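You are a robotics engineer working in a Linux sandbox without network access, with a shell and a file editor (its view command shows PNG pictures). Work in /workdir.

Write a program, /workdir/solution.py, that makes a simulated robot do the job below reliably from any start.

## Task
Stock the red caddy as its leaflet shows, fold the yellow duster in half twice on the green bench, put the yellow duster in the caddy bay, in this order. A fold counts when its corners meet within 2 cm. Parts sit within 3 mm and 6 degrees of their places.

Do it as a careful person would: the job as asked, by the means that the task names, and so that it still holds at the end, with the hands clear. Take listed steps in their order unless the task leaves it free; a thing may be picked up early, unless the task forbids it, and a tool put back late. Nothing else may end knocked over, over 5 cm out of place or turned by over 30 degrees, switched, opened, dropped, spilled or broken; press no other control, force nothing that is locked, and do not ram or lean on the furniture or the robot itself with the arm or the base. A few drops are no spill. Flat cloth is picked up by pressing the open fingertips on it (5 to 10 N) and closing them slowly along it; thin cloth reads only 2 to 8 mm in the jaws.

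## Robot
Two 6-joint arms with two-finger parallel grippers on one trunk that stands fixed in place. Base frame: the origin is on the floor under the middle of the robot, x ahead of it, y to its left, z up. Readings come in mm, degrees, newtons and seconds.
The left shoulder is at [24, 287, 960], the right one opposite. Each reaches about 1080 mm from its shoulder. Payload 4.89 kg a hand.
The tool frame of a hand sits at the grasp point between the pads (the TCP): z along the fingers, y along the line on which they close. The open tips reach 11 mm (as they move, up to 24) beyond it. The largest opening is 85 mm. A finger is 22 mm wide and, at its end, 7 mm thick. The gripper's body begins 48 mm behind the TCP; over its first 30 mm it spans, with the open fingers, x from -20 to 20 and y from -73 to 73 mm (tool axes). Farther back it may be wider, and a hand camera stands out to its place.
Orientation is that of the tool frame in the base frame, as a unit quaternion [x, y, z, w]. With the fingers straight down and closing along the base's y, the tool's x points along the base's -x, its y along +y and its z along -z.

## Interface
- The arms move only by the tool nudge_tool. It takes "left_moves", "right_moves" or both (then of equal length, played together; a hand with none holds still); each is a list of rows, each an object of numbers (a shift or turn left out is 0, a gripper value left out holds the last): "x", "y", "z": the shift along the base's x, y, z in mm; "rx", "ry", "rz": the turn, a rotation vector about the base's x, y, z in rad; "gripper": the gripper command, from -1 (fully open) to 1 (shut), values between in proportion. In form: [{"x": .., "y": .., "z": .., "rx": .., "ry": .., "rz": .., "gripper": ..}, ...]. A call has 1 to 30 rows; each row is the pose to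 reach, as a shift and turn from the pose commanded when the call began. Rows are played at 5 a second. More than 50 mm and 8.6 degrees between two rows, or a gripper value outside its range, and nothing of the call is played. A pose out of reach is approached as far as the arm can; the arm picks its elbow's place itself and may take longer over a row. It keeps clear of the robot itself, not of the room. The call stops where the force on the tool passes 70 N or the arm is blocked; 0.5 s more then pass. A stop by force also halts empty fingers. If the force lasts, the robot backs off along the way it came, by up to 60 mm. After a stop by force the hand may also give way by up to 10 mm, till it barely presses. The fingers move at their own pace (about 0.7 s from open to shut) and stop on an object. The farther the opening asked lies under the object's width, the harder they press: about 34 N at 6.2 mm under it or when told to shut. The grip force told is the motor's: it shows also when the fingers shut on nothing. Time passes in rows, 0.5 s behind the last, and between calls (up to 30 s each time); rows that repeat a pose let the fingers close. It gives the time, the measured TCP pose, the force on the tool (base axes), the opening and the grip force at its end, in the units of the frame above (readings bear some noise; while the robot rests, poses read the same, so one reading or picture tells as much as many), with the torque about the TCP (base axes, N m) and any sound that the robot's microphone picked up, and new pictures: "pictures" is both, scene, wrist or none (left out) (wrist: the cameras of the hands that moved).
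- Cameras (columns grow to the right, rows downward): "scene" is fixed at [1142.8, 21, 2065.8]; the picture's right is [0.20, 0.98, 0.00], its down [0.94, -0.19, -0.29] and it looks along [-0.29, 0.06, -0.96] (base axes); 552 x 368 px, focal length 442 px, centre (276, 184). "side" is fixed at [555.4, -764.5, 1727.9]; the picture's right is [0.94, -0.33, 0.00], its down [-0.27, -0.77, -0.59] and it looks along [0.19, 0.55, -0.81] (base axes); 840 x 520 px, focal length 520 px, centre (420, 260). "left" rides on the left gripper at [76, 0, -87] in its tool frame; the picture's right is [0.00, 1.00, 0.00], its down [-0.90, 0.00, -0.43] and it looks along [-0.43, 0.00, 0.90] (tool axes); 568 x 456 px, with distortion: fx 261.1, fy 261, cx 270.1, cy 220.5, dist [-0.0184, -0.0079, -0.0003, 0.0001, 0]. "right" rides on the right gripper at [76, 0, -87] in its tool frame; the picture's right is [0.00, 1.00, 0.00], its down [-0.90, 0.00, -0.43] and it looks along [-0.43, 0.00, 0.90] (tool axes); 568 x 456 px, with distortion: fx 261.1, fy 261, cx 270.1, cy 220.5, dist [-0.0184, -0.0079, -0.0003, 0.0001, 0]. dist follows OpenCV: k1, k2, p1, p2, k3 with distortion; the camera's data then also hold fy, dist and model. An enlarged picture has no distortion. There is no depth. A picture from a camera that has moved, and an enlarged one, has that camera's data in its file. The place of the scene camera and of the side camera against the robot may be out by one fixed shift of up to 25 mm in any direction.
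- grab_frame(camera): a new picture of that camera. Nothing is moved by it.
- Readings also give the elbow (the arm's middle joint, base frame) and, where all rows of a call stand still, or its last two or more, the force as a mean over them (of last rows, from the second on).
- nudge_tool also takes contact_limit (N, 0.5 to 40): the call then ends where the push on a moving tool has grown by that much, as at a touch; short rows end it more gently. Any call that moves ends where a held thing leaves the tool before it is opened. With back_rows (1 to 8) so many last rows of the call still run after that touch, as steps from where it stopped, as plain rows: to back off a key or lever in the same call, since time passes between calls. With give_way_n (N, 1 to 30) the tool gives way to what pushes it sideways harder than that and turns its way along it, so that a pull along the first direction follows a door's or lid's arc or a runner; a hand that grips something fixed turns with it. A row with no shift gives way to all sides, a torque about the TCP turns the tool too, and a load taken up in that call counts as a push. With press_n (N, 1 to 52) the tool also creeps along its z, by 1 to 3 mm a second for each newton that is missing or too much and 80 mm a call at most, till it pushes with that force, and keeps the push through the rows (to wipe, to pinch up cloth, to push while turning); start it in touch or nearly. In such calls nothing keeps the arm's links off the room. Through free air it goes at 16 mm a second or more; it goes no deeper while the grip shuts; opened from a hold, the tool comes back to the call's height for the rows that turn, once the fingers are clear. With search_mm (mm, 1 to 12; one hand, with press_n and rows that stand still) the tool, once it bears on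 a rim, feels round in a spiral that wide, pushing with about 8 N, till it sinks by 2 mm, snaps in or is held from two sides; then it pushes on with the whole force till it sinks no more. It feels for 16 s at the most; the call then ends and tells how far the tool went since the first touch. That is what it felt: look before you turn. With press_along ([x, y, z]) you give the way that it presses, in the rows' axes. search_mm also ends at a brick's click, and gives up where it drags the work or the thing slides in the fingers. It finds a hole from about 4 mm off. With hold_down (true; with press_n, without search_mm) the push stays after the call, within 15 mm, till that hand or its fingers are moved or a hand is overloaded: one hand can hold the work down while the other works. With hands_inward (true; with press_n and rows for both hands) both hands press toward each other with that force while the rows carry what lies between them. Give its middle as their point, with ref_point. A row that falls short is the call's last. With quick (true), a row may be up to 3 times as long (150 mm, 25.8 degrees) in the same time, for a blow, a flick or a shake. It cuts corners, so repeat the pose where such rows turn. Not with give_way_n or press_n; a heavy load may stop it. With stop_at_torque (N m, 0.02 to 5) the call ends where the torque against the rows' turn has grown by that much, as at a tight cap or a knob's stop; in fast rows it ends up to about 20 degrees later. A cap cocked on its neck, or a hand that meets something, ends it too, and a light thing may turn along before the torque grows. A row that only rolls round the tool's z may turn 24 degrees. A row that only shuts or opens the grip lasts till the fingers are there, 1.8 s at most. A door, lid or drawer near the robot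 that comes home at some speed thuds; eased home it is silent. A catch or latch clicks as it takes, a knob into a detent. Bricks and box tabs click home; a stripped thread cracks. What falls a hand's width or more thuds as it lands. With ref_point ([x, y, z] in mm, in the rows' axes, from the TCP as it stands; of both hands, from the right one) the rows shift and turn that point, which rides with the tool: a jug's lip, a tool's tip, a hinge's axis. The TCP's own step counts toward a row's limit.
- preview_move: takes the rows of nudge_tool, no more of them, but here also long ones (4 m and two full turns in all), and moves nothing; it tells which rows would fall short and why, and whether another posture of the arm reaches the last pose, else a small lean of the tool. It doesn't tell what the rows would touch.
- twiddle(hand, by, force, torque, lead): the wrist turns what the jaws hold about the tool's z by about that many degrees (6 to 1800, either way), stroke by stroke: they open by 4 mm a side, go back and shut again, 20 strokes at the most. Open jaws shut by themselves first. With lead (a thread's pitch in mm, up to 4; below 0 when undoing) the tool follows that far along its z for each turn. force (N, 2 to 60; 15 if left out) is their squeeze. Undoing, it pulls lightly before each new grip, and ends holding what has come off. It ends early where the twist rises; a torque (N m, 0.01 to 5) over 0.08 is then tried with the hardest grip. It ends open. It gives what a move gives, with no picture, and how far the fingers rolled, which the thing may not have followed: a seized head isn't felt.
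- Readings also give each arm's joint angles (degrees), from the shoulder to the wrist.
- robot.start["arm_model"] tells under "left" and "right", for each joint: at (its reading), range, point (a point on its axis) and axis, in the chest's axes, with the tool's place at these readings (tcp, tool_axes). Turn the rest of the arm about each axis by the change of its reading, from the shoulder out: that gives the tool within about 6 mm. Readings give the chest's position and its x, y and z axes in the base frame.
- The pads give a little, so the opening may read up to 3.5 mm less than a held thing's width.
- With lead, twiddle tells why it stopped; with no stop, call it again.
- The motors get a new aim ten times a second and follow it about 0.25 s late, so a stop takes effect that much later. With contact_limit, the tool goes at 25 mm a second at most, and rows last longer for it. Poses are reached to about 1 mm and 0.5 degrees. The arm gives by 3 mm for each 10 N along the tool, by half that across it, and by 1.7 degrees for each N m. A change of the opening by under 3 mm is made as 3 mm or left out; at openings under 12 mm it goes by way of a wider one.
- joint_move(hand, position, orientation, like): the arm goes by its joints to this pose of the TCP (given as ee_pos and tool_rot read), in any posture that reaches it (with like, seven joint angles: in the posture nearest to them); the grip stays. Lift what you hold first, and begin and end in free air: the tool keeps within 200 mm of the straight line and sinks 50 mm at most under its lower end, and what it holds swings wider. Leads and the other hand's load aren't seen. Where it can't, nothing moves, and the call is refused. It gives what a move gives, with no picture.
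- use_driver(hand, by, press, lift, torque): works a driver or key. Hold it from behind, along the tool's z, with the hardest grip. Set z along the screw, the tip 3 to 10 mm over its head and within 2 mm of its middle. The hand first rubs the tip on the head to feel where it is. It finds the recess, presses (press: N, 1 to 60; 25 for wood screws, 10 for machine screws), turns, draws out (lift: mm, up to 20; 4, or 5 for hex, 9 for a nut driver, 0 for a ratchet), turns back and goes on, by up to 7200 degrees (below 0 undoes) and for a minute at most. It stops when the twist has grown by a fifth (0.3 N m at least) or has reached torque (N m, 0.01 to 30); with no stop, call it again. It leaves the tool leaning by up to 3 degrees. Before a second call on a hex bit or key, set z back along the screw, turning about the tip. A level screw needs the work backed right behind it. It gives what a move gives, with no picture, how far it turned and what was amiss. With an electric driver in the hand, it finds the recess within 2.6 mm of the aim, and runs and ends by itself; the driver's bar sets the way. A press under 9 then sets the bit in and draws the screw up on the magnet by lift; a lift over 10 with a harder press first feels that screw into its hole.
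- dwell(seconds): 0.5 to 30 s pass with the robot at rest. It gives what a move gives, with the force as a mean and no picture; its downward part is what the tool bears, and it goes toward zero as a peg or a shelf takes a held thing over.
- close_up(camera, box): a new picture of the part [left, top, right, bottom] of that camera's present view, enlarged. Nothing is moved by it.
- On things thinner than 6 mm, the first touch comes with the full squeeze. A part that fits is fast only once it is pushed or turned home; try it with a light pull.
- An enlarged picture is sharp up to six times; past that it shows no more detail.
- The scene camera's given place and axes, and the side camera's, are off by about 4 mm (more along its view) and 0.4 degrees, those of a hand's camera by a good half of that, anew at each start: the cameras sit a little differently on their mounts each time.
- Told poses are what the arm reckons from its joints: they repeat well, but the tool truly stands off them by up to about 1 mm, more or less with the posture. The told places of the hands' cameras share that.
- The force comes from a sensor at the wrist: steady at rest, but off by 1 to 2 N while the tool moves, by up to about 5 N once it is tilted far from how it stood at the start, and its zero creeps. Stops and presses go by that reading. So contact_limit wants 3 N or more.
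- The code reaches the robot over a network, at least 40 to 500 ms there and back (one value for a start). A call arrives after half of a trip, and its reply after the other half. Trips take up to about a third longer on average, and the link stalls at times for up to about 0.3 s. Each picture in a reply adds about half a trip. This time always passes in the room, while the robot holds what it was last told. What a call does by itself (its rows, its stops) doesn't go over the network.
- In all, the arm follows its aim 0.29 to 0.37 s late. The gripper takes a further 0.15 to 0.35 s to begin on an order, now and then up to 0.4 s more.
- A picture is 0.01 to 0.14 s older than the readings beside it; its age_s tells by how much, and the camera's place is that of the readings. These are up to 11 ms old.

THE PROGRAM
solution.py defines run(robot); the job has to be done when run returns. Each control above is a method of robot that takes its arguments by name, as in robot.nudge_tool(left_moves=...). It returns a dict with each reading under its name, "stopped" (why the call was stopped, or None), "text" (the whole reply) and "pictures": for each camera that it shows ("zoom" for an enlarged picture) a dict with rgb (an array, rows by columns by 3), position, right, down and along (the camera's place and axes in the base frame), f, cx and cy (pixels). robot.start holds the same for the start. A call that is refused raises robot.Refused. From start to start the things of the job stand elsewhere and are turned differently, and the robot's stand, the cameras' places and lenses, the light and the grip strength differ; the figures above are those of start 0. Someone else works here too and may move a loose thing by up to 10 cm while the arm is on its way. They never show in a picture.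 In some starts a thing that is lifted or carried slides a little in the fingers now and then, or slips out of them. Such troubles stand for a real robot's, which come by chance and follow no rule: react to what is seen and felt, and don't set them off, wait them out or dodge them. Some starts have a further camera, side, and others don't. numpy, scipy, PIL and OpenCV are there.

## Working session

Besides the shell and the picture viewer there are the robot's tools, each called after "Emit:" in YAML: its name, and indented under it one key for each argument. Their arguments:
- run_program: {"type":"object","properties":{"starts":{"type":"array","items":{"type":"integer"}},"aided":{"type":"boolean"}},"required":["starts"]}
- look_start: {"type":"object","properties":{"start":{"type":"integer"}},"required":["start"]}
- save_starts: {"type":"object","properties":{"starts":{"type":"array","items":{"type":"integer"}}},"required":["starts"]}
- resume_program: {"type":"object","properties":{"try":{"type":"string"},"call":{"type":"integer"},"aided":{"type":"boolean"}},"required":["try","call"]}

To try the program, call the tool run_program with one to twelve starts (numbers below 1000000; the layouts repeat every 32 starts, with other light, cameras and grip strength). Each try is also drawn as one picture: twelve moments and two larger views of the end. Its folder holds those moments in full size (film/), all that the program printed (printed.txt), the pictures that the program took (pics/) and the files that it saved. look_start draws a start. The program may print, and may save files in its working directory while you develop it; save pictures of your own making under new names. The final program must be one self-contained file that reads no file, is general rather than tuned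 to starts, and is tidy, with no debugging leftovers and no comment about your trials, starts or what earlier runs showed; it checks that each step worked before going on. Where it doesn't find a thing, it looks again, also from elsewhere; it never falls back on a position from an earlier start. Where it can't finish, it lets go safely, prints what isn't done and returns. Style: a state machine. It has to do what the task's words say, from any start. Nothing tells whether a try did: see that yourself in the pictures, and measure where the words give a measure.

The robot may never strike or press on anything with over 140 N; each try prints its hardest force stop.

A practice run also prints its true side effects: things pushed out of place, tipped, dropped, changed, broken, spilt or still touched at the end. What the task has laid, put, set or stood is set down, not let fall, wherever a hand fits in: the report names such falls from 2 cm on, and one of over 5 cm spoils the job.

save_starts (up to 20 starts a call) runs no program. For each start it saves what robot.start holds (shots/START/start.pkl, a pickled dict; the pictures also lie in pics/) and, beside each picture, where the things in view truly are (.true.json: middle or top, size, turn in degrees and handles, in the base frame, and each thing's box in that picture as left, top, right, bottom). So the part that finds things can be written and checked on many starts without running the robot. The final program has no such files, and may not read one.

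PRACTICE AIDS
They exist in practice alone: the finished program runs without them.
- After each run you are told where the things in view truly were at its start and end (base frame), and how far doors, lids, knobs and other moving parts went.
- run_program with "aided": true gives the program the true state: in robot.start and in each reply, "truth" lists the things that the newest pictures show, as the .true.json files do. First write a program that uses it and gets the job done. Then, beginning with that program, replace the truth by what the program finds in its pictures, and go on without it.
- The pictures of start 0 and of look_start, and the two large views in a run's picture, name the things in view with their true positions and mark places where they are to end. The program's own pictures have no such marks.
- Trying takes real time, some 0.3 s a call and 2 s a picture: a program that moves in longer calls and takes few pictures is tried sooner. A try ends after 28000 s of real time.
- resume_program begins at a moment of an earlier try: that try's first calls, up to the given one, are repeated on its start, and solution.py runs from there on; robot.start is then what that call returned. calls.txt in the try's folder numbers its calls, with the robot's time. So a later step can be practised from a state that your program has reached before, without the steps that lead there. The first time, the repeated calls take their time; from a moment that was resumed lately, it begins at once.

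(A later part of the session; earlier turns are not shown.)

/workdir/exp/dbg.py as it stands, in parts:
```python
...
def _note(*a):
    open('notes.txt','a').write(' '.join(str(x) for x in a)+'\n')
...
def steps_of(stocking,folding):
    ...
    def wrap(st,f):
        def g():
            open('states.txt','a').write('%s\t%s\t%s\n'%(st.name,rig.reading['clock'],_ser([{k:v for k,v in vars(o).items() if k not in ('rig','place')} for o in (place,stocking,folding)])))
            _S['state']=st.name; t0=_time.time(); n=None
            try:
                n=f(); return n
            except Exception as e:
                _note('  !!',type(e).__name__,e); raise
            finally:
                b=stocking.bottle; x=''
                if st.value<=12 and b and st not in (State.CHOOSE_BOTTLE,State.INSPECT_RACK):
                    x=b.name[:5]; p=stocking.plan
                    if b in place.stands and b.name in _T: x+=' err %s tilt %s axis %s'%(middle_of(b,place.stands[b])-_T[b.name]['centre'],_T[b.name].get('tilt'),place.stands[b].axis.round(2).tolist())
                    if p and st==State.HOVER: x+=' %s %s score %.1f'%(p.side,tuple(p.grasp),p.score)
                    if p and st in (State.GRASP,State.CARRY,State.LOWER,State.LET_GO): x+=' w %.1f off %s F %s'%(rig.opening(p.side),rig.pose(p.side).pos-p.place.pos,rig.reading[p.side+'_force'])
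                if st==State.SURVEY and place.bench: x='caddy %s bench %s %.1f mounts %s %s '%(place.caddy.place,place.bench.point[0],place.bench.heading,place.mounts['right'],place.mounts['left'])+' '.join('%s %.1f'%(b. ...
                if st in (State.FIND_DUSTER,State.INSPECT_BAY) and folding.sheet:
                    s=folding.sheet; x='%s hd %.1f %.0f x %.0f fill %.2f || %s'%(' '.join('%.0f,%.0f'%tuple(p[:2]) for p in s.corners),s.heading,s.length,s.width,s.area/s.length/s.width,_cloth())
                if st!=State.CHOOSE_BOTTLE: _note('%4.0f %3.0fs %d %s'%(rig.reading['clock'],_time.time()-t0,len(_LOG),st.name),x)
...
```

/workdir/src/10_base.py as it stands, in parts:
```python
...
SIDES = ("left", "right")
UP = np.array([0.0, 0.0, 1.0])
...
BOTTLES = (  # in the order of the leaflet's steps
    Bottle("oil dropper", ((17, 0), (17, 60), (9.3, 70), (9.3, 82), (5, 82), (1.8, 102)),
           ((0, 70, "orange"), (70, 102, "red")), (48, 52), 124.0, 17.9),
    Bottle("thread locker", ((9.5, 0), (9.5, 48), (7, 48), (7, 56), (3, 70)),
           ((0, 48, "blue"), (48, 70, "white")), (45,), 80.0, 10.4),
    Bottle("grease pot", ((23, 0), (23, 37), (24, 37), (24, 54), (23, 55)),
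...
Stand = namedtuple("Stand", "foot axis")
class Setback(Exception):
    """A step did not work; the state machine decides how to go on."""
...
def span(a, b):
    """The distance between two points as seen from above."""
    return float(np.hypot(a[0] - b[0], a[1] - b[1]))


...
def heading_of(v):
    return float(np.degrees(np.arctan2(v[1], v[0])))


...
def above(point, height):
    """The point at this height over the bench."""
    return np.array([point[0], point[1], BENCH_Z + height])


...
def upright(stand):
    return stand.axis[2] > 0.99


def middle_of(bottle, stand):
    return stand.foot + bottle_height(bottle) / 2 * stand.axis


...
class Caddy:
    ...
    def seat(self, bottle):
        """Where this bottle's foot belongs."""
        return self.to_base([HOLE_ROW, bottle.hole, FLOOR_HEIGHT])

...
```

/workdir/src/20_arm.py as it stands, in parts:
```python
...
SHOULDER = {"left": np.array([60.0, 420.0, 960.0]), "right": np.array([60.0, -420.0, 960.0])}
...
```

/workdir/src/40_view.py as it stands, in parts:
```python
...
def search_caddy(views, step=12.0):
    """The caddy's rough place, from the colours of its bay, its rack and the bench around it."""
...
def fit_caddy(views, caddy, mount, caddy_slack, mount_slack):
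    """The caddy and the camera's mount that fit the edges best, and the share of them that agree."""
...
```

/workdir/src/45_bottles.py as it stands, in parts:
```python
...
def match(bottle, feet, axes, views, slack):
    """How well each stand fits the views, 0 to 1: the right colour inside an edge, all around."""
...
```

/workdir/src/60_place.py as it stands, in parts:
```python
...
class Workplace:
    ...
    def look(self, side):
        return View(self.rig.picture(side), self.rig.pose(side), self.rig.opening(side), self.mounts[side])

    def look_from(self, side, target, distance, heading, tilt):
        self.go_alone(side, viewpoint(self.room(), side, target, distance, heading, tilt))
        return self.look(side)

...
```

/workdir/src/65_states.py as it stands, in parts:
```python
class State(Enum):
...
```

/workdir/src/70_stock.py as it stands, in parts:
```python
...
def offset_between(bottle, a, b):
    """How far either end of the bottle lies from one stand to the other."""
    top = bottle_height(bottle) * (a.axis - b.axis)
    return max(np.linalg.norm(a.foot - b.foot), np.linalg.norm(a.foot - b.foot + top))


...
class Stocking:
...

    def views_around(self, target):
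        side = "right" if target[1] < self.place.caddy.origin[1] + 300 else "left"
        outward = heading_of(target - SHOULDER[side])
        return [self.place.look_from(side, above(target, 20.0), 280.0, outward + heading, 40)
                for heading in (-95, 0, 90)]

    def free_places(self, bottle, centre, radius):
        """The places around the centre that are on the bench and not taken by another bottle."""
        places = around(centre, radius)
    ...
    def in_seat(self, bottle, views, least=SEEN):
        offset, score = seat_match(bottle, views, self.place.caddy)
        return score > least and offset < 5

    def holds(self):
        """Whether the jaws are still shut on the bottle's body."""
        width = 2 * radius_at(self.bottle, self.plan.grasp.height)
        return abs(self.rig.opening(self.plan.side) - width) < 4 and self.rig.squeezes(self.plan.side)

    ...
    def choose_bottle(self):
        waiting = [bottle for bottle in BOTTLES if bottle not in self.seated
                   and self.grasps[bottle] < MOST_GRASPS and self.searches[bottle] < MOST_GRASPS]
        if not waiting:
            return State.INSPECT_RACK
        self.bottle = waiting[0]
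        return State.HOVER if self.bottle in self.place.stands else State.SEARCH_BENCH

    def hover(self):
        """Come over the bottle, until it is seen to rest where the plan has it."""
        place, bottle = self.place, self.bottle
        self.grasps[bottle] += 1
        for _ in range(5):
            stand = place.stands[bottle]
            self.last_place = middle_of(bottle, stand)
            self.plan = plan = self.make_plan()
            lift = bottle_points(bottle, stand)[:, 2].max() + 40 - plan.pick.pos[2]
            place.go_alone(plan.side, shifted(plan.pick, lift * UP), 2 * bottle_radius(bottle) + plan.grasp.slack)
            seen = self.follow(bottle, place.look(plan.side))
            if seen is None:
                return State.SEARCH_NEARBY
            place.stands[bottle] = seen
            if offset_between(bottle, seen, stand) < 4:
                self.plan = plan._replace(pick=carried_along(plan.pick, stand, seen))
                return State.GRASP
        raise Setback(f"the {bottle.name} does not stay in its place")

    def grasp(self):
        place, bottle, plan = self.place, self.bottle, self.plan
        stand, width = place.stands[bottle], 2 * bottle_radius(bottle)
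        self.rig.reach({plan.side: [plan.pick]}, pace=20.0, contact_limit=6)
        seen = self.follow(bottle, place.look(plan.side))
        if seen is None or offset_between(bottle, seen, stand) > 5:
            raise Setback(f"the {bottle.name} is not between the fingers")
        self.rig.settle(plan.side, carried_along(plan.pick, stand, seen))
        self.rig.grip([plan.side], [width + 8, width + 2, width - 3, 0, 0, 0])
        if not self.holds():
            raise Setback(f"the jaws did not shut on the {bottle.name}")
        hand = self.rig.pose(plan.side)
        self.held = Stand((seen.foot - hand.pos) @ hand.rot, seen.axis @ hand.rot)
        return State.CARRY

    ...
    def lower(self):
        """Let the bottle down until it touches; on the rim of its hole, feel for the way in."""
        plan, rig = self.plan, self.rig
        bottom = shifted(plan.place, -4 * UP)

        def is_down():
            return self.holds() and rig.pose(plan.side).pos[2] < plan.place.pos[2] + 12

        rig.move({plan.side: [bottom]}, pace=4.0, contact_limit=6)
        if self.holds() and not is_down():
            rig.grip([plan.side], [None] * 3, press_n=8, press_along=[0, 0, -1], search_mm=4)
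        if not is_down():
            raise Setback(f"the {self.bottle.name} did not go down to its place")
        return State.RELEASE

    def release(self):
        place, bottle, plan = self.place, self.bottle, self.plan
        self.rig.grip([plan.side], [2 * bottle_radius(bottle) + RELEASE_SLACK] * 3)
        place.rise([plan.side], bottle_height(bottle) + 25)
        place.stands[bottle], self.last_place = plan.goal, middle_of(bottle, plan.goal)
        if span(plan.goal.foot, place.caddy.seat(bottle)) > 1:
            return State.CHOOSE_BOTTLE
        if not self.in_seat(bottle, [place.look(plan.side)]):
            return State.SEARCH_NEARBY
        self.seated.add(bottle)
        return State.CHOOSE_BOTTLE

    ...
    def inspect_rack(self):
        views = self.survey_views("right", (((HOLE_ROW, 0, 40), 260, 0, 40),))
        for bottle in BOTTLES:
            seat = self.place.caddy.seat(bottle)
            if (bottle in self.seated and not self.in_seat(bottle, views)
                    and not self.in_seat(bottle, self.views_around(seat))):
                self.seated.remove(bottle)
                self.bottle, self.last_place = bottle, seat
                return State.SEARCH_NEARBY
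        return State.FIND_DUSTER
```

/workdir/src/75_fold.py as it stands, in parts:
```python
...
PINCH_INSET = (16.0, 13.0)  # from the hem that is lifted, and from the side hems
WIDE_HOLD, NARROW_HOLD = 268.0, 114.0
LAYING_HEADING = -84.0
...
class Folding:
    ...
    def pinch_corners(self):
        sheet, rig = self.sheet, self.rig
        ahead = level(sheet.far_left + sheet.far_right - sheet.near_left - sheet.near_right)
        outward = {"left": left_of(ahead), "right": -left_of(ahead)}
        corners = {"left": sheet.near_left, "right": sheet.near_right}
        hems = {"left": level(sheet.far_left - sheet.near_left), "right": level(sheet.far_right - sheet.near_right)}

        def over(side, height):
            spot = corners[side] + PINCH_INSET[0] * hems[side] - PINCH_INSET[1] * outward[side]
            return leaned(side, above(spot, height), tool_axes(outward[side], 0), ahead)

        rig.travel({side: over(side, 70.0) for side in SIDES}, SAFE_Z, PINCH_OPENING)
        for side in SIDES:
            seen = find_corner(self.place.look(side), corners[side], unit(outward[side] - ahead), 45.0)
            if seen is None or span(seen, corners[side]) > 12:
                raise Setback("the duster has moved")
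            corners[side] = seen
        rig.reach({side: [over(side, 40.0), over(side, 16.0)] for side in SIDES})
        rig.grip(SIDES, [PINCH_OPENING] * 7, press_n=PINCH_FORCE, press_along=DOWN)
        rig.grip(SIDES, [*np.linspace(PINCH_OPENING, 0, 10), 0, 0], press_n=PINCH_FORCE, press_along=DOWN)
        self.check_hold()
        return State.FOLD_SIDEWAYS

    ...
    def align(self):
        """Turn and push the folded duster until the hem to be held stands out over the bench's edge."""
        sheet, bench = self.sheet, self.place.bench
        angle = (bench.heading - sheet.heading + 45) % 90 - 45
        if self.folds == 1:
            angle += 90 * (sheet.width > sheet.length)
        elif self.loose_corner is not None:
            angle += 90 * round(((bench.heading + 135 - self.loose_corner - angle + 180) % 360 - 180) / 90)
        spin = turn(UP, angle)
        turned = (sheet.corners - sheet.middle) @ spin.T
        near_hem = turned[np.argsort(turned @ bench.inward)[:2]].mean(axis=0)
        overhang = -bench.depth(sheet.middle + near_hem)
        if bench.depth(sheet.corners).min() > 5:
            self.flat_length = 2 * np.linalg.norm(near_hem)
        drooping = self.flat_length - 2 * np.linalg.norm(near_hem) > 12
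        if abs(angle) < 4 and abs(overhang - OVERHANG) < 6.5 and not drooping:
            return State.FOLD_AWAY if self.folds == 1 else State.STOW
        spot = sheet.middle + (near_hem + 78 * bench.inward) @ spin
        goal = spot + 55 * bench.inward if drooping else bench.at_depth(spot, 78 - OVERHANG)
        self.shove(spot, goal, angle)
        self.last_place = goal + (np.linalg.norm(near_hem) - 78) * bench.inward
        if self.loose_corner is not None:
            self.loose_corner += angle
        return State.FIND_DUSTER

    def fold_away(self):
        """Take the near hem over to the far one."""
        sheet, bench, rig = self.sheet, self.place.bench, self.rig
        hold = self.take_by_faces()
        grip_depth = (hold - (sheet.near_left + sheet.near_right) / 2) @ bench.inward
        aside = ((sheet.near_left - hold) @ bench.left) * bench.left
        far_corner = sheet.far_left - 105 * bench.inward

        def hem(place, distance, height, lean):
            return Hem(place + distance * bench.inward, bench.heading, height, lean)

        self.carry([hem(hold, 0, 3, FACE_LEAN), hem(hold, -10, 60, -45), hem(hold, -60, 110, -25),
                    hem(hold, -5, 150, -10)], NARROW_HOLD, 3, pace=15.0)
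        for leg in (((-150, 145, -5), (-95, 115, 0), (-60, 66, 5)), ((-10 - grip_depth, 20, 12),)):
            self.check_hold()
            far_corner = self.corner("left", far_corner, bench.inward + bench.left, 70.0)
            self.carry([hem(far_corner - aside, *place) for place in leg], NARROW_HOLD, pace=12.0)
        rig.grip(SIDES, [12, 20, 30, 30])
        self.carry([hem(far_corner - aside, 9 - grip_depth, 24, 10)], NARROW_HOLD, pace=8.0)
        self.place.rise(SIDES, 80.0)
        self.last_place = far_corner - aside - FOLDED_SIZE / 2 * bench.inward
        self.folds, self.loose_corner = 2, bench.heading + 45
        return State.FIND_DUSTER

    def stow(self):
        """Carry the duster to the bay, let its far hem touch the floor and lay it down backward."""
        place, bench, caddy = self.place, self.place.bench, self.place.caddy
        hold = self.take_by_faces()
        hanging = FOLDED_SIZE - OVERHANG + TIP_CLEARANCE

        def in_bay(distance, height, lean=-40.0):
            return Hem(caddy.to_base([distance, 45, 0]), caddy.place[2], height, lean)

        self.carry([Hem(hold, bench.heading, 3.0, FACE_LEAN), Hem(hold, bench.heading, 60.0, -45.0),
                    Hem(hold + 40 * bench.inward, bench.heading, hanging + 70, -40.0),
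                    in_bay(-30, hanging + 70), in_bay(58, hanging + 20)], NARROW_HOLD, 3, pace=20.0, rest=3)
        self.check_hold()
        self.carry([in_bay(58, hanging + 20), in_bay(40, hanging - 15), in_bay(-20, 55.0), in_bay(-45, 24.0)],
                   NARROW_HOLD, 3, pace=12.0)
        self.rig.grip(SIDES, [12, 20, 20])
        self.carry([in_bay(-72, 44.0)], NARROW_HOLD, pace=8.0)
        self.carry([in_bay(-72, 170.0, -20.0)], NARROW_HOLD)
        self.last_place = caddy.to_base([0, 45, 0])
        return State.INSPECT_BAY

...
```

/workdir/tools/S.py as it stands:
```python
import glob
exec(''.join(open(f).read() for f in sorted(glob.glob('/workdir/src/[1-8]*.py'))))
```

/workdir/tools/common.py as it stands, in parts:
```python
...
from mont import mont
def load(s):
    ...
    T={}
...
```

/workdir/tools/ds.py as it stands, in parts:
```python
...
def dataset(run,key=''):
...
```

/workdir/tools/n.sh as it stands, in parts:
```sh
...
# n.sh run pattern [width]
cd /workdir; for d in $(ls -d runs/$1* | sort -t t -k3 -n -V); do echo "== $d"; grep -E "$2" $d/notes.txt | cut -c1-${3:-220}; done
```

```bash
cd /workdir/tools; cat > t.py <<'E'
from ds import *
for s0 in (1,5,11):
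  last=None
  for s in dataset('029_start%d'%s0):
    fresh={t['name'] for t in s.l['truth'] or []}; c=np.array(s.T['grease pot']['centre'])
    if 'grease' in s.tag: print(s0,s.tag,c,np.array(s.l['pose'][s.side][0]) if s.side in SIDES else '')
E
python3 t.py; grep -h MOVED ../runs/029*/printed.txt
```

```text
1 right hover grease pot [ 652. -370.  767.] [ 633.8 -296.3  840.3]
1 right hover grease pot [ 652. -370.  767.] [ 649.1 -370.6  839.3]
1 right pick grease pot [ 652. -370.  767.] [ 649.  -370.7  790.4]
1 right grasp grease pot [ 652. -370.  767.] [ 648.9 -370.8  790.7]
1 right over grease pot [ 965. -259.  802.] [ 962.8 -262.1  824.8]
1 right after grease pot [ 965. -260.  771.] [ 963.3 -262.8  841.9]
5 right hover grease pot [662. -54. 767.] [ 645.3 -110.1  839.4]
5 right hover grease pot [667. -31. 767.] [659.9 -55.4 839.6]
5 right pick grease pot [673. -33. 767.] [659.6 -56.1 790.9]
5 right grasp grease pot [682. -39. 767.] [659.5 -56.1 790.1]
5 right over grease pot [979. -91. 803.] [ 962.1 -113.   825.8]
5 right after grease pot [980. -91. 793.] [ 962.4 -113.   843.5]
11 right hover grease pot [ 668. -185.  767.] [ 652.  -125.1  840.7]
11 right hover grease pot [ 673. -212.  767.] [ 665.8 -186.3  839.6]
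11 right pick grease pot [ 643. -200.  768.] [ 665.  -186.5  791.1]
11 right grasp grease pot [ 641. -201.  768.] [ 665.3 -186.2  793.4]
11 right over grease pot [ 641. -201.  767.] [ 961.9 -163.4  823.7]
11 right after grease pot [ 641. -201.  767.] [ 962.1 -162.1  843.9]
MOVED grease pot [ 15. -74.   0.]
MOVED grease pot [ 13. -61.   0.]
MOVED2 grease pot [-27.  -16.   28.5]
MOVED grease pot [14. 54.  0.]
MOVED2 grease pot [20.  15.  27.5]
```

```bash
cd /workdir && python3 - <<'E'
p='/workdir/src/70_stock.py'; s=open(p).read()
s=s.replace('''    def holds(self):''','''    def follow_caddy(self, views, side):
        """Take note if these views show that the caddy was pushed or moved."""
        place = self.place
        starts = [place.caddy, search_caddy(views) or place.caddy]
        (near, _, near_share), (far, _, far_share) = (fit_caddy(views, start, place.mounts[side], 10.0, 0.05)
                                                      for start in starts)
        caddy, share = (far, far_share) if far_share > near_share + 0.1 else (near, near_share)
        if share > 0.45 and max(span(caddy.seat(bottle), place.caddy.seat(bottle)) for bottle in BOTTLES) > 2:
            place.caddy = caddy
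            place.stands.update({bottle: Stand(caddy.seat(bottle), UP) for bottle in self.seated})

    def holds(self):''')
s=s.replace('''    def views_around(self, target):
        side = "right" if target[1] < self.place.caddy.origin[1] + 300 else "left"
        outward = heading_of(target - SHOULDER[side])
        return [self.place.look_from(side, above(target, 20.0), 280.0, outward + heading, 40)
                for heading in (-95, 0, 90)]
''','''    def views_around(self, target):
        side = "right" if target[1] < self.place.caddy.origin[1] + 300 else "left"
        outward = heading_of(target - SHOULDER[side])
        views = [self.place.look_from(side, above(target, 20.0), 280.0, outward + heading, 40)
                 for heading in (-95, 0, 90)]
        self.follow_caddy(views, side)
        return views
''')
s=s.replace('''        if not self.in_seat(bottle, [place.look(plan.side)]):
            return State.SEARCH_NEARBY
''','''        views = [place.look(plan.side)]
        self.follow_caddy(views, plan.side)
        if not self.in_seat(bottle, views):
            return State.SEARCH_NEARBY
''')
s=s.replace('''260, 0, 40),))
''','''260, 0, 40),))
        self.follow_caddy(views, "right")
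''')
s=s.replace('''        if seen is None or offset_between(bottle, seen, stand) > 5:
            raise Setback(f"the {bottle.name} is not between the fingers")
''','''        if seen is None or span(middle_of(bottle, seen), middle_of(bottle, stand)) > 7:
            raise Setback(f"the {bottle.name} is not between the fingers")
        seen = seen if upright(stand) else stand
''')
s=s.replace("if offset_between(bottle, seen, stand) < 4:","if offset_between(bottle, seen, stand) < (4 if upright(stand) else 7):")
open(p,'w').write(s)
p='/workdir/src/75_fold.py'; s=open(p).read()
s=s.replace("grip_depth = (hold - (sheet.near_left + sheet.near_right) / 2) @ bench.inward","grip_depth = (hold - sheet.near_left) @ bench.inward")
s=s.replace("((-10 - grip_depth, 20, 12),)","((-11 - grip_depth, 20, 12),)").replace("9 - grip_depth, 24, 10","8 - grip_depth, 24, 10").replace("268.0, 114.0","269.0, 114.0")
open(p,'w').write(s)
p='/workdir/exp/dbg.py'; s=open(p).read()
s=s.replace("            _S['state']=st.name; t0","            c0=place.caddy; _S['state']=st.name; t0").replace("                b=stocking.bottle; x=''\n","                b=stocking.bottle; x=''\n                if place.caddy is not c0 and st.value>2: _note('  !! caddy now',place.caddy.place)\n")
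open(p,'w').write(s)
E
cat > tools/sum.py <<'E'
"""sum.py run : one compact block for each start"""
import sys,glob,re
for d in sorted(glob.glob('/workdir/runs/%s*'%sys.argv[1]),key=lambda d:int(d.split('start')[-1])):
    try: L=open(d+'/notes.txt').read().split('\n')
    except: continue
    o=[]; prev=''
    for l in L:
        m=re.match(r' *(\d+) +\d+s \d+ (\w+) ?(.*)',l)
        if not m:
            if '!!' in l: o.append('!!'+l.strip()[10:70].replace('stopped in row','r').replace('; the commanded',''))
            elif 'search_mm' in l: o.append('search['+l.split('): ')[-1][:22]+']')
            continue
        st,x=m.group(2),m.group(3)
        if st in('FIND_DUSTER','INSPECT_BAY') and '||' in x:
            g=x.split('top')[-1].split('|')
            if prev=='FOLD_SIDEWAYS': o.append('F1<%s>'%g[1].strip())
            elif prev=='FOLD_AWAY': o.append('F2<%s>'%max(map(int,(g[1]+g[2]).split())))
            elif st=='INSPECT_BAY': o.append('END<%s>'%max(map(int,(g[1]+g[2]).split())))
        elif st=='ALIGN': o.append('a')
        elif st in('SEARCH_NEARBY','SEARCH_BENCH'): o.append('%s(%s)'%(st[7:11],re.sub(r'\s+',' ',x)[:48]))
        elif st=='HOVER' and 'left' in x: o.append('LEFT '+x[:5])
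        prev=st
    print(d.split('/')[-1],' '.join(o))
E
./mk exp/dbg.py; python3 -c "import solution"
```

```text
(no output)
```

Emit:
run_program:
  starts: [0,1,3,4,5,8,9,10,11,12,13,16]
  aided: true

```text
start 0: the program ran to its end; ended at 525 s after 216 calls; force stops 0; side effects: none; picture: runs/034_start0/film.png
truly, at the start (base frame, mm): oil dropper middle [701.0, -442.0, 791.0], turned 124.0 degrees; thread locker middle [804.0, -11.0, 775.0], turned -23.0 degrees; grease pot middle [663.0, -286.0, 767.0], turned -109.0 degrees; sealant stick middle [640.0, -454.0, 777.0], turned 31.0 degrees; leak tester middle [668.0, -77.0, 787.0], turned -7.0 degrees; graphite puffer middle [641.0, -187.0, 778.0], turned 154.0 degrees; yellow duster middle [830.0, 210.0, 742.0], its own corners [[649.0, 293.0, 741.0], [727.0, 46.0, 741.0], [1013.0, 112.0, 741.0], [927.0, 395.0, 741.0]], 94% lying open; green bench top [946.0, 60.0, 740.0], turned -90.0 degrees; caddy bay top [824.0, -240.0, 744.0], turned -90.0 degrees
truly, at the end (base frame, mm): oil dropper middle [965.0, -117.0, 795.0], turned -12.0 degrees; thread locker middle [966.0, -161.0, 779.0], turned 25.0 degrees; grease pot middle [965.0, -211.0, 771.0], turned 123.0 degrees; sealant stick middle [965.0, -261.0, 781.0], turned 167.0 degrees; leak tester middle [964.0, -312.0, 791.0], turned -148.0 degrees; graphite puffer middle [965.0, -365.0, 782.0], turned -152.0 degrees; yellow duster middle [827.0, -196.0, 749.0], its own corners [[758.0, -122.0, 746.0], [757.0, -126.0, 751.0], [759.0, -128.0, 753.0], [762.0, -124.0, 745.0]], 26% lying open; green bench top [946.0, 60.0, 740.0], turned -90.0 degrees; caddy bay top [824.0, -240.0, 744.0], turned -90.0 degrees
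CARRY: stopped in row 14 (right hand): the held thing left the tool; the commanded pose is now the measured one
The job is done.

start 1: the program ran to its end; ended at 519 s after 224 calls; force stops 0; side effects: none; picture: runs/034_start1/film.png
truly, at the start (base frame, mm): oil dropper middle [651.0, -362.0, 791.0], turned 179.0 degrees; thread locker middle [700.0, -503.0, 775.0], turned -95.0 degrees; grease pot middle [637.0, -296.0, 767.0], turned 36.0 degrees; sealant stick middle [646.0, -193.0, 777.0], turned -109.0 degrees; leak tester middle [667.0, -126.0, 787.0], turned -121.0 degrees; graphite puffer middle [781.0, -60.0, 778.0], turned 75.0 degrees; yellow duster middle [806.0, 171.0, 742.0], its own corners [[628.0, 260.0, 741.0], [697.0, 11.0, 741.0], [986.0, 66.0, 741.0], [909.0, 352.0, 741.0]], 94% lying open; green bench top [946.0, 10.0, 740.0], turned -90.0 degrees; caddy bay top [824.0, -290.0, 744.0], turned -90.0 degrees; red caddy middle [856.0, -290.0, 753.0], turned -90.0 degrees
truly, at the end (base frame, mm): oil dropper middle [965.0, -167.0, 795.0], turned 67.0 degrees; thread locker middle [965.0, -210.0, 779.0], turned -175.0 degrees; grease pot middle [966.0, -260.0, 771.0], turned -94.0 degrees; sealant stick middle [965.0, -313.0, 781.0], turned -57.0 degrees; leak tester middle [965.0, -362.0, 791.0], turned 103.0 degrees; graphite puffer middle [965.0, -414.0, 782.0], turned 115.0 degrees; yellow duster middle [831.0, -246.0, 748.0], its own corners [[762.0, -173.0, 747.0], [761.0, -177.0, 750.0], [763.0, -180.0, 752.0], [762.0, -176.0, 745.0]], 27% lying open; green bench top [946.0, 10.0, 740.0], turned -90.0 degrees; caddy bay top [824.0, -290.0, 744.0], turned -90.0 degrees
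CARRY: stopped in row 19 (right hand): the held thing left the tool; the commanded pose is now the measured one
The job is done.

start 3: the program ran to its end; ended at 458 s after 187 calls; force stops 0; side effects: none; picture: runs/034_start3/film.png
truly, at the start (base frame, mm): oil dropper middle [745.0, -437.0, 791.0], turned 178.0 degrees; thread locker middle [623.0, -201.0, 775.0], turned 165.0 degrees; grease pot middle [823.0, -419.0, 767.0], turned 32.0 degrees; sealant stick middle [644.0, -258.0, 777.0], turned -150.0 degrees; leak tester middle [686.0, 4.0, 787.0], turned -146.0 degrees; graphite puffer middle [644.0, -83.0, 778.0], turned 92.0 degrees; yellow duster middle [808.0, 284.0, 742.0], its own corners [[701.0, 452.0, 741.0], [632.0, 202.0, 741.0], [908.0, 101.0, 741.0], [990.0, 386.0, 741.0]], 94% lying open; green bench top [946.0, 110.0, 740.0], turned -90.0 degrees; caddy bay top [824.0, -190.0, 744.0], turned -90.0 degrees; red caddy middle [856.0, -190.0, 753.0], turned -90.0 degrees
truly, at the end (base frame, mm): oil dropper middle [964.0, -67.0, 795.0], turned 49.0 degrees; thread locker middle [965.0, -111.0, 779.0], turned 21.0 degrees; grease pot middle [965.0, -160.0, 771.0], turned -80.0 degrees; sealant stick middle [965.0, -212.0, 781.0], turned 116.0 degrees; leak tester middle [965.0, -262.0, 791.0], turned 70.0 degrees; graphite puffer middle [964.0, -316.0, 782.0], turned -28.0 degrees; yellow duster middle [832.0, -147.0, 748.0], its own corners [[760.0, -75.0, 746.0], [757.0, -77.0, 752.0], [757.0, -87.0, 753.0], [765.0, -76.0, 745.0]], 27% lying open; green bench top [946.0, 110.0, 740.0], turned -90.0 degrees; caddy bay top [823.0, -190.0, 744.0], turned -90.0 degrees
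The job is done.

start 4: the program ran to its end; ended at 457 s after 179 calls; force stops 0; side effects: none; picture: runs/034_start4/film.png
truly, at the start (base frame, mm): oil dropper middle [673.0, -289.0, 791.0], turned 71.0 degrees; thread locker middle [796.0, -369.0, 775.0], turned -170.0 degrees; grease pot middle [704.0, -138.0, 767.0], turned -17.0 degrees; sealant stick middle [854.0, 1.0, 777.0], turned 85.0 degrees; leak tester middle [703.0, 3.0, 787.0], turned -143.0 degrees; graphite puffer middle [726.0, -65.0, 778.0], turned 83.0 degrees; yellow duster middle [851.0, 280.0, 742.0], its own corners [[742.0, 446.0, 741.0], [676.0, 196.0, 741.0], [954.0, 99.0, 741.0], [1031.0, 384.0, 741.0]], 94% lying open; green bench top [996.0, 110.0, 740.0], turned -90.0 degrees; caddy bay top [874.0, -190.0, 744.0], turned -90.0 degrees
truly, at the end (base frame, mm): oil dropper middle [1015.0, -67.0, 795.0], turned -70.0 degrees; thread locker middle [1015.0, -110.0, 779.0], turned 118.0 degrees; grease pot middle [1015.0, -160.0, 771.0], turned 7.0 degrees; sealant stick middle [1015.0, -211.0, 781.0], turned 44.0 degrees; leak tester middle [1015.0, -263.0, 791.0], turned 137.0 degrees; graphite puffer middle [1016.0, -315.0, 782.0], turned -38.0 degrees; yellow duster middle [880.0, -148.0, 748.0], its own corners [[813.0, -74.0, 745.0], [810.0, -78.0, 757.0], [812.0, -81.0, 758.0], [819.0, -76.0, 747.0]], 27% lying open; green bench top [996.0, 110.0, 740.0], turned -90.0 degrees; caddy bay top [874.0, -190.0, 744.0], turned -90.0 degrees
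The job is done.

start 5: the program ran to its end; ended at 757 s after 314 calls; force stops 0; side effects: none; picture: runs/034_start5/film.png
truly, at the start (base frame, mm): oil dropper middle [749.0, -392.0, 791.0], turned -178.0 degrees; thread locker middle [720.0, 49.0, 775.0], turned 45.0 degrees; grease pot middle [648.0, -108.0, 767.0], turned 66.0 degrees; sealant stick middle [665.0, -302.0, 777.0], turned 109.0 degrees; leak tester middle [657.0, 36.0, 787.0], turned -143.0 degrees; graphite puffer middle [830.0, 49.0, 778.0], turned 88.0 degrees; yellow duster middle [832.0, 316.0, 742.0], its own corners [[655.0, 407.0, 741.0], [721.0, 157.0, 741.0], [1011.0, 209.0, 741.0], [937.0, 495.0, 741.0]], 94% lying open; green bench top [946.0, 160.0, 740.0], turned -90.0 degrees; caddy bay top [823.0, -140.0, 744.0], turned -90.0 degrees
truly, at the end (base frame, mm): oil dropper middle [965.0, -17.0, 795.0], turned -166.0 degrees; thread locker middle [965.0, -60.0, 779.0], turned -34.0 degrees; grease pot middle [965.0, -111.0, 771.0], turned -78.0 degrees; sealant stick middle [965.0, -163.0, 781.0], turned 12.0 degrees; leak tester middle [965.0, -213.0, 791.0], turned 73.0 degrees; graphite puffer middle [965.0, -266.0, 782.0], turned 119.0 degrees; yellow duster middle [830.0, -95.0, 749.0], its own corners [[763.0, -20.0, 745.0], [762.0, -23.0, 752.0], [764.0, -27.0, 753.0], [767.0, -24.0, 745.0]], 27% lying open; green bench top [946.0, 160.0, 740.0], turned -90.0 degrees; caddy bay top [824.0, -140.0, 744.0], turned -90.0 degrees
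CARRY: stopped in row 23 (right hand): the held thing left the tool; the commanded pose is now the measured one
The job is done.

start 8: the program ran to its end; ended at 454 s after 189 calls; force stops 0; side effects: none; picture: runs/034_start8/film.png
truly, at the start (base frame, mm): oil dropper middle [656.0, -161.0, 791.0], turned 121.0 degrees; thread locker middle [698.0, -36.0, 775.0], turned 41.0 degrees; grease pot middle [687.0, -466.0, 767.0], turned -90.0 degrees; sealant stick middle [767.0, -35.0, 777.0], turned 159.0 degrees; leak tester middle [640.0, -66.0, 787.0], turned -16.0 degrees; graphite puffer middle [661.0, -321.0, 778.0], turned 147.0 degrees; yellow duster middle [822.0, 217.0, 742.0], its own corners [[636.0, 289.0, 741.0], [729.0, 47.0, 741.0], [1011.0, 130.0, 741.0], [907.0, 407.0, 741.0]], 94% lying open; green bench top [946.0, 60.0, 740.0], turned -90.0 degrees; caddy bay top [824.0, -240.0, 744.0], turned -90.0 degrees; red caddy middle [856.0, -240.0, 753.0], turned -90.0 degrees
truly, at the end (base frame, mm): oil dropper middle [964.0, -117.0, 795.0], turned -38.0 degrees; thread locker middle [965.0, -161.0, 779.0], turned -70.0 degrees; grease pot middle [965.0, -209.0, 771.0], turned 158.0 degrees; sealant stick middle [964.0, -262.0, 781.0], turned -153.0 degrees; leak tester middle [965.0, -312.0, 791.0], turned -161.0 degrees; graphite puffer middle [964.0, -365.0, 782.0], turned 51.0 degrees; yellow duster middle [827.0, -193.0, 748.0], its own corners [[757.0, -121.0, 745.0], [750.0, -127.0, 752.0], [751.0, -130.0, 754.0], [763.0, -122.0, 745.0]], 27% lying open; green bench top [946.0, 60.0, 740.0], turned -90.0 degrees; caddy bay top [823.0, -240.0, 744.0], turned -90.0 degrees
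The job is done.

start 9: the program ran to its end; ended at 435 s after 180 calls; force stops 0; side effects: none; picture: runs/034_start9/film.png
truly, at the start (base frame, mm): oil dropper middle [663.0, -163.0, 791.0], turned -117.0 degrees; thread locker middle [701.0, 5.0, 775.0], turned -47.0 degrees; grease pot middle [683.0, -392.0, 767.0], turned 40.0 degrees; sealant stick middle [630.0, -218.0, 777.0], turned 84.0 degrees; leak tester middle [667.0, -97.0, 787.0], turned -88.0 degrees; graphite puffer middle [864.0, 41.0, 778.0], turned -63.0 degrees; yellow duster middle [856.0, 213.0, 742.0], its own corners [[704.0, 341.0, 741.0], [713.0, 82.0, 741.0], [1007.0, 69.0, 741.0], [998.0, 365.0, 741.0]], 93% lying open; green bench top [946.0, 110.0, 740.0], turned -90.0 degrees; caddy bay top [823.0, -190.0, 744.0], turned -90.0 degrees; red caddy middle [856.0, -190.0, 753.0], turned -90.0 degrees
truly, at the end (base frame, mm): oil dropper middle [965.0, -67.0, 795.0], turned -125.0 degrees; thread locker middle [965.0, -112.0, 779.0], turned -144.0 degrees; grease pot middle [964.0, -161.0, 771.0], turned -80.0 degrees; sealant stick middle [965.0, -212.0, 781.0], turned -20.0 degrees; leak tester middle [964.0, -263.0, 791.0], turned 137.0 degrees; graphite puffer middle [965.0, -315.0, 782.0], turned -31.0 degrees; yellow duster middle [830.0, -158.0, 753.0], its own corners [[767.0, -73.0, 745.0], [756.0, -79.0, 749.0], [756.0, -83.0, 751.0], [846.0, -224.0, 746.0]], 26% lying open; green bench top [946.0, 110.0, 740.0], turned -90.0 degrees; caddy bay top [823.0, -190.0, 744.0], turned -90.0 degrees
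The job is done.

start 10: the program ran to its end; ended at 445 s after 185 calls; force stops 0; side effects: none; picture: runs/034_start10/film.png
truly, at the start (base frame, mm): oil dropper middle [650.0, -168.0, 791.0], turned -102.0 degrees; thread locker middle [719.0, 102.0, 775.0], turned 103.0 degrees; grease pot middle [650.0, -72.0, 767.0], turned -100.0 degrees; sealant stick middle [773.0, -341.0, 777.0], turned -165.0 degrees; leak tester middle [641.0, 123.0, 787.0], turned -80.0 degrees; graphite puffer middle [811.0, 146.0, 778.0], turned 82.0 degrees; yellow duster middle [804.0, 351.0, 742.0], its own corners [[620.0, 426.0, 741.0], [708.0, 182.0, 741.0], [992.0, 260.0, 741.0], [893.0, 539.0, 741.0]], 94% lying open; green bench top [946.0, 210.0, 740.0], turned -90.0 degrees; caddy bay top [823.0, -90.0, 744.0], turned -90.0 degrees
truly, at the end (base frame, mm): oil dropper middle [965.0, 34.0, 795.0], turned 106.0 degrees; thread locker middle [965.0, -11.0, 779.0], turned 23.0 degrees; grease pot middle [965.0, -60.0, 771.0], turned 116.0 degrees; sealant stick middle [966.0, -113.0, 781.0], turned 113.0 degrees; leak tester middle [965.0, -163.0, 791.0], turned -72.0 degrees; graphite puffer middle [965.0, -216.0, 782.0], turned 106.0 degrees; yellow duster middle [832.0, -45.0, 748.0], its own corners [[761.0, 28.0, 746.0], [758.0, 23.0, 753.0], [759.0, 20.0, 754.0], [767.0, 27.0, 745.0]], 27% lying open; green bench top [946.0, 210.0, 740.0], turned -90.0 degrees; caddy bay top [823.0, -90.0, 744.0], turned -90.0 degrees
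The job is done.

start 11: the program ran to its end; ended at 452 s after 181 calls; force stops 0; side effects: none; picture: runs/034_start11/film.png
truly, at the start (base frame, mm): oil dropper middle [605.0, -408.0, 791.0], turned -19.0 degrees; thread locker middle [670.0, -238.0, 775.0], turned 4.0 degrees; grease pot middle [655.0, -124.0, 767.0], turned -74.0 degrees; sealant stick middle [821.0, -413.0, 777.0], turned -82.0 degrees; leak tester middle [856.0, 55.0, 787.0], turned -13.0 degrees; graphite puffer middle [638.0, -3.0, 778.0], turned 104.0 degrees; yellow duster middle [805.0, 256.0, 742.0], its own corners [[627.0, 345.0, 741.0], [696.0, 95.0, 741.0], [985.0, 151.0, 741.0], [908.0, 437.0, 741.0]], 94% lying open; green bench top [946.0, 110.0, 740.0], turned -90.0 degrees; caddy bay top [823.0, -190.0, 744.0], turned -90.0 degrees; red caddy middle [856.0, -190.0, 753.0], turned -90.0 degrees; caddy leaflet middle [1141.0, -252.0, 873.0], turned -98.0 degrees
truly, at the end (base frame, mm): oil dropper middle [965.0, -65.0, 795.0], turned -147.0 degrees; thread locker middle [964.0, -110.0, 779.0], turned -100.0 degrees; grease pot middle [964.0, -160.0, 771.0], turned 142.0 degrees; sealant stick middle [964.0, -212.0, 781.0], turned -154.0 degrees; leak tester middle [964.0, -263.0, 791.0], turned 3.0 degrees; graphite puffer middle [965.0, -315.0, 782.0], turned -24.0 degrees; yellow duster middle [831.0, -146.0, 748.0], its own corners [[758.0, -75.0, 745.0], [759.0, -76.0, 752.0], [755.0, -88.0, 755.0], [764.0, -73.0, 745.0]], 27% lying open; green bench top [946.0, 110.0, 740.0], turned -90.0 degrees; caddy bay top [823.0, -190.0, 744.0], turned -90.0 degrees
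The job is done.

start 12: the program ran to its end; ended at 420 s after 185 calls; force stops 0; side effects: none; picture: runs/034_start12/film.png
truly, at the start (base frame, mm): oil dropper middle [723.0, -447.0, 791.0], turned 35.0 degrees; thread locker middle [789.0, -9.0, 775.0], turned -115.0 degrees; grease pot middle [666.0, -167.0, 767.0], turned 101.0 degrees; sealant stick middle [668.0, -265.0, 777.0], turned 166.0 degrees; leak tester middle [809.0, 53.0, 787.0], turned 88.0 degrees; graphite puffer middle [659.0, -91.0, 778.0], turned 161.0 degrees; yellow duster middle [810.0, 206.0, 742.0], its own corners [[652.0, 326.0, 741.0], [673.0, 69.0, 741.0], [966.0, 69.0, 741.0], [945.0, 364.0, 741.0]], 93% lying open; green bench top [946.0, 110.0, 740.0], turned -90.0 degrees; caddy bay top [823.0, -190.0, 744.0], turned -90.0 degrees
truly, at the end (base frame, mm): oil dropper middle [965.0, -67.0, 795.0], turned -93.0 degrees; thread locker middle [964.0, -111.0, 779.0], turned -75.0 degrees; grease pot middle [964.0, -161.0, 771.0], turned -10.0 degrees; sealant stick middle [965.0, -213.0, 781.0], turned 70.0 degrees; leak tester middle [964.0, -261.0, 791.0], turned 103.0 degrees; graphite puffer middle [965.0, -316.0, 782.0], turned 42.0 degrees; yellow duster middle [828.0, -148.0, 748.0], its own corners [[757.0, -76.0, 746.0], [758.0, -77.0, 753.0], [760.0, -78.0, 754.0], [755.0, -80.0, 745.0]], 26% lying open; green bench top [946.0, 110.0, 740.0], turned -90.0 degrees; caddy bay top [823.0, -190.0, 744.0], turned -90.0 degrees
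The job is done.

start 13: the program ran to its end; ended at 471 s after 190 calls; force stops 0; side effects: none; picture: runs/034_start13/film.png
truly, at the start (base frame, mm): oil dropper middle [657.0, -283.0, 791.0], turned -70.0 degrees; thread locker middle [637.0, 39.0, 775.0], turned 67.0 degrees; grease pot middle [649.0, -44.0, 767.0], turned -12.0 degrees; sealant stick middle [734.0, -420.0, 777.0], turned -27.0 degrees; leak tester middle [727.0, 25.0, 787.0], turned 44.0 degrees; graphite puffer middle [621.0, 144.0, 778.0], turned -22.0 degrees; yellow duster middle [802.0, 275.0, 742.0], its own corners [[630.0, 374.0, 741.0], [684.0, 121.0, 741.0], [975.0, 160.0, 741.0], [916.0, 449.0, 741.0]], 94% lying open; green bench top [946.0, 110.0, 740.0], turned -90.0 degrees; caddy bay top [823.0, -190.0, 744.0], turned -90.0 degrees
truly, at the end (base frame, mm): oil dropper middle [966.0, -66.0, 795.0], turned 106.0 degrees; thread locker middle [966.0, -110.0, 779.0], turned -53.0 degrees; grease pot middle [965.0, -161.0, 771.0], turned -157.0 degrees; sealant stick middle [965.0, -212.0, 781.0], turned -114.0 degrees; leak tester middle [965.0, -263.0, 791.0], turned 61.0 degrees; graphite puffer middle [964.0, -316.0, 782.0], turned 2.0 degrees; yellow duster middle [823.0, -145.0, 750.0], its own corners [[752.0, -77.0, 749.0], [752.0, -76.0, 751.0], [754.0, -80.0, 752.0], [761.0, -76.0, 745.0]], 26% lying open; green bench top [946.0, 110.0, 740.0], turned -90.0 degrees; caddy bay top [823.0, -190.0, 744.0], turned -90.0 degrees
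The job is done.

start 16: the program ran to its end; ended at 430 s after 189 calls; force stops 0; side effects: none; picture: runs/034_start16/film.png
truly, at the start (base frame, mm): oil dropper middle [689.0, -380.0, 791.0], turned 33.0 degrees; thread locker middle [646.0, -37.0, 775.0], turned 175.0 degrees; grease pot middle [661.0, -140.0, 767.0], turned -97.0 degrees; sealant stick middle [677.0, -275.0, 777.0], turned -100.0 degrees; leak tester middle [663.0, 86.0, 787.0], turned -172.0 degrees; graphite puffer middle [733.0, 65.0, 778.0], turned 60.0 degrees; yellow duster middle [798.0, 338.0, 742.0], its own corners [[618.0, 421.0, 741.0], [694.0, 174.0, 741.0], [981.0, 238.0, 741.0], [896.0, 522.0, 741.0]], 94% lying open; green bench top [946.0, 160.0, 740.0], turned -90.0 degrees; caddy bay top [823.0, -140.0, 744.0], turned -90.0 degrees; red caddy middle [856.0, -140.0, 753.0], turned -90.0 degrees
truly, at the end (base frame, mm): oil dropper middle [966.0, -16.0, 795.0], turned -103.0 degrees; thread locker middle [965.0, -61.0, 779.0], turned 46.0 degrees; grease pot middle [964.0, -111.0, 771.0], turned 119.0 degrees; sealant stick middle [965.0, -163.0, 781.0], turned 164.0 degrees; leak tester middle [964.0, -214.0, 791.0], turned -164.0 degrees; graphite puffer middle [965.0, -266.0, 782.0], turned 93.0 degrees; yellow duster middle [834.0, -105.0, 754.0], its own corners [[767.0, -25.0, 745.0], [760.0, -31.0, 751.0], [762.0, -33.0, 752.0], [808.0, -129.0, 745.0]], 26% lying open; green bench top [946.0, 160.0, 740.0], turned -90.0 degrees; caddy bay top [823.0, -140.0, 744.0], turned -90.0 degrees
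The job is done.
```

```bash
cd /workdir; python3 tools/sum.py 034
```

```text
034_start0 !! r 14 (right hand): the held thing left the too NEAR(graph err [ 1.4 0.3 -0.7] tilt 90 axis [0.76, -0) F1<7 9> a a F2<14> a a END<9>
034_start1 !! r 19 (right hand): the held thing left the too NEAR(threa err [ 1.4 -0.4 -0.7] tilt 90 axis [0.99, 0) F1<6 10> a a F2<15> a a END<9>
034_start3 search[it sank and bears agai] F1<7 8> a a F2<17> a a END<16>
034_start4 F1<6 6> a a F2<16> a a END<15>
034_start5 NEAR(oil d err [-1.1 0. 0.5] tilt 98 axis [-0.88, 0.4) !! r 23 (right hand): the held thing left the too NEAR(oil d err [-0.8 0.5 -0.2] tilt 0 axis [0.0, 0.0,) search[it sank and bears agai] !!ow [ 823.9 -140.    -0.2] NEAR(oil d err [-0.6 0.9 0.7] tilt 99 axis [0.44, 0.8) LEFT oil d F1<5 8> a a F2<15> a a END<11>
034_start8 search[it sank and bears agai] F1<4 9> a a F2<19> a a a END<17>
034_start9 F1<5 8> a a F2<20> a a END<171>
034_start10 F1<7 9> a a F2<16> a a END<14>
034_start11 F1<5 9> a a F2<19> a a END<20>
034_start12 F1<6 9> a a F2<10> a a END<10>
034_start13 F1<6 8> a a F2<10> a a a END<11>
034_start16 F1<5 9> a a F2<18> a a END<112>
```

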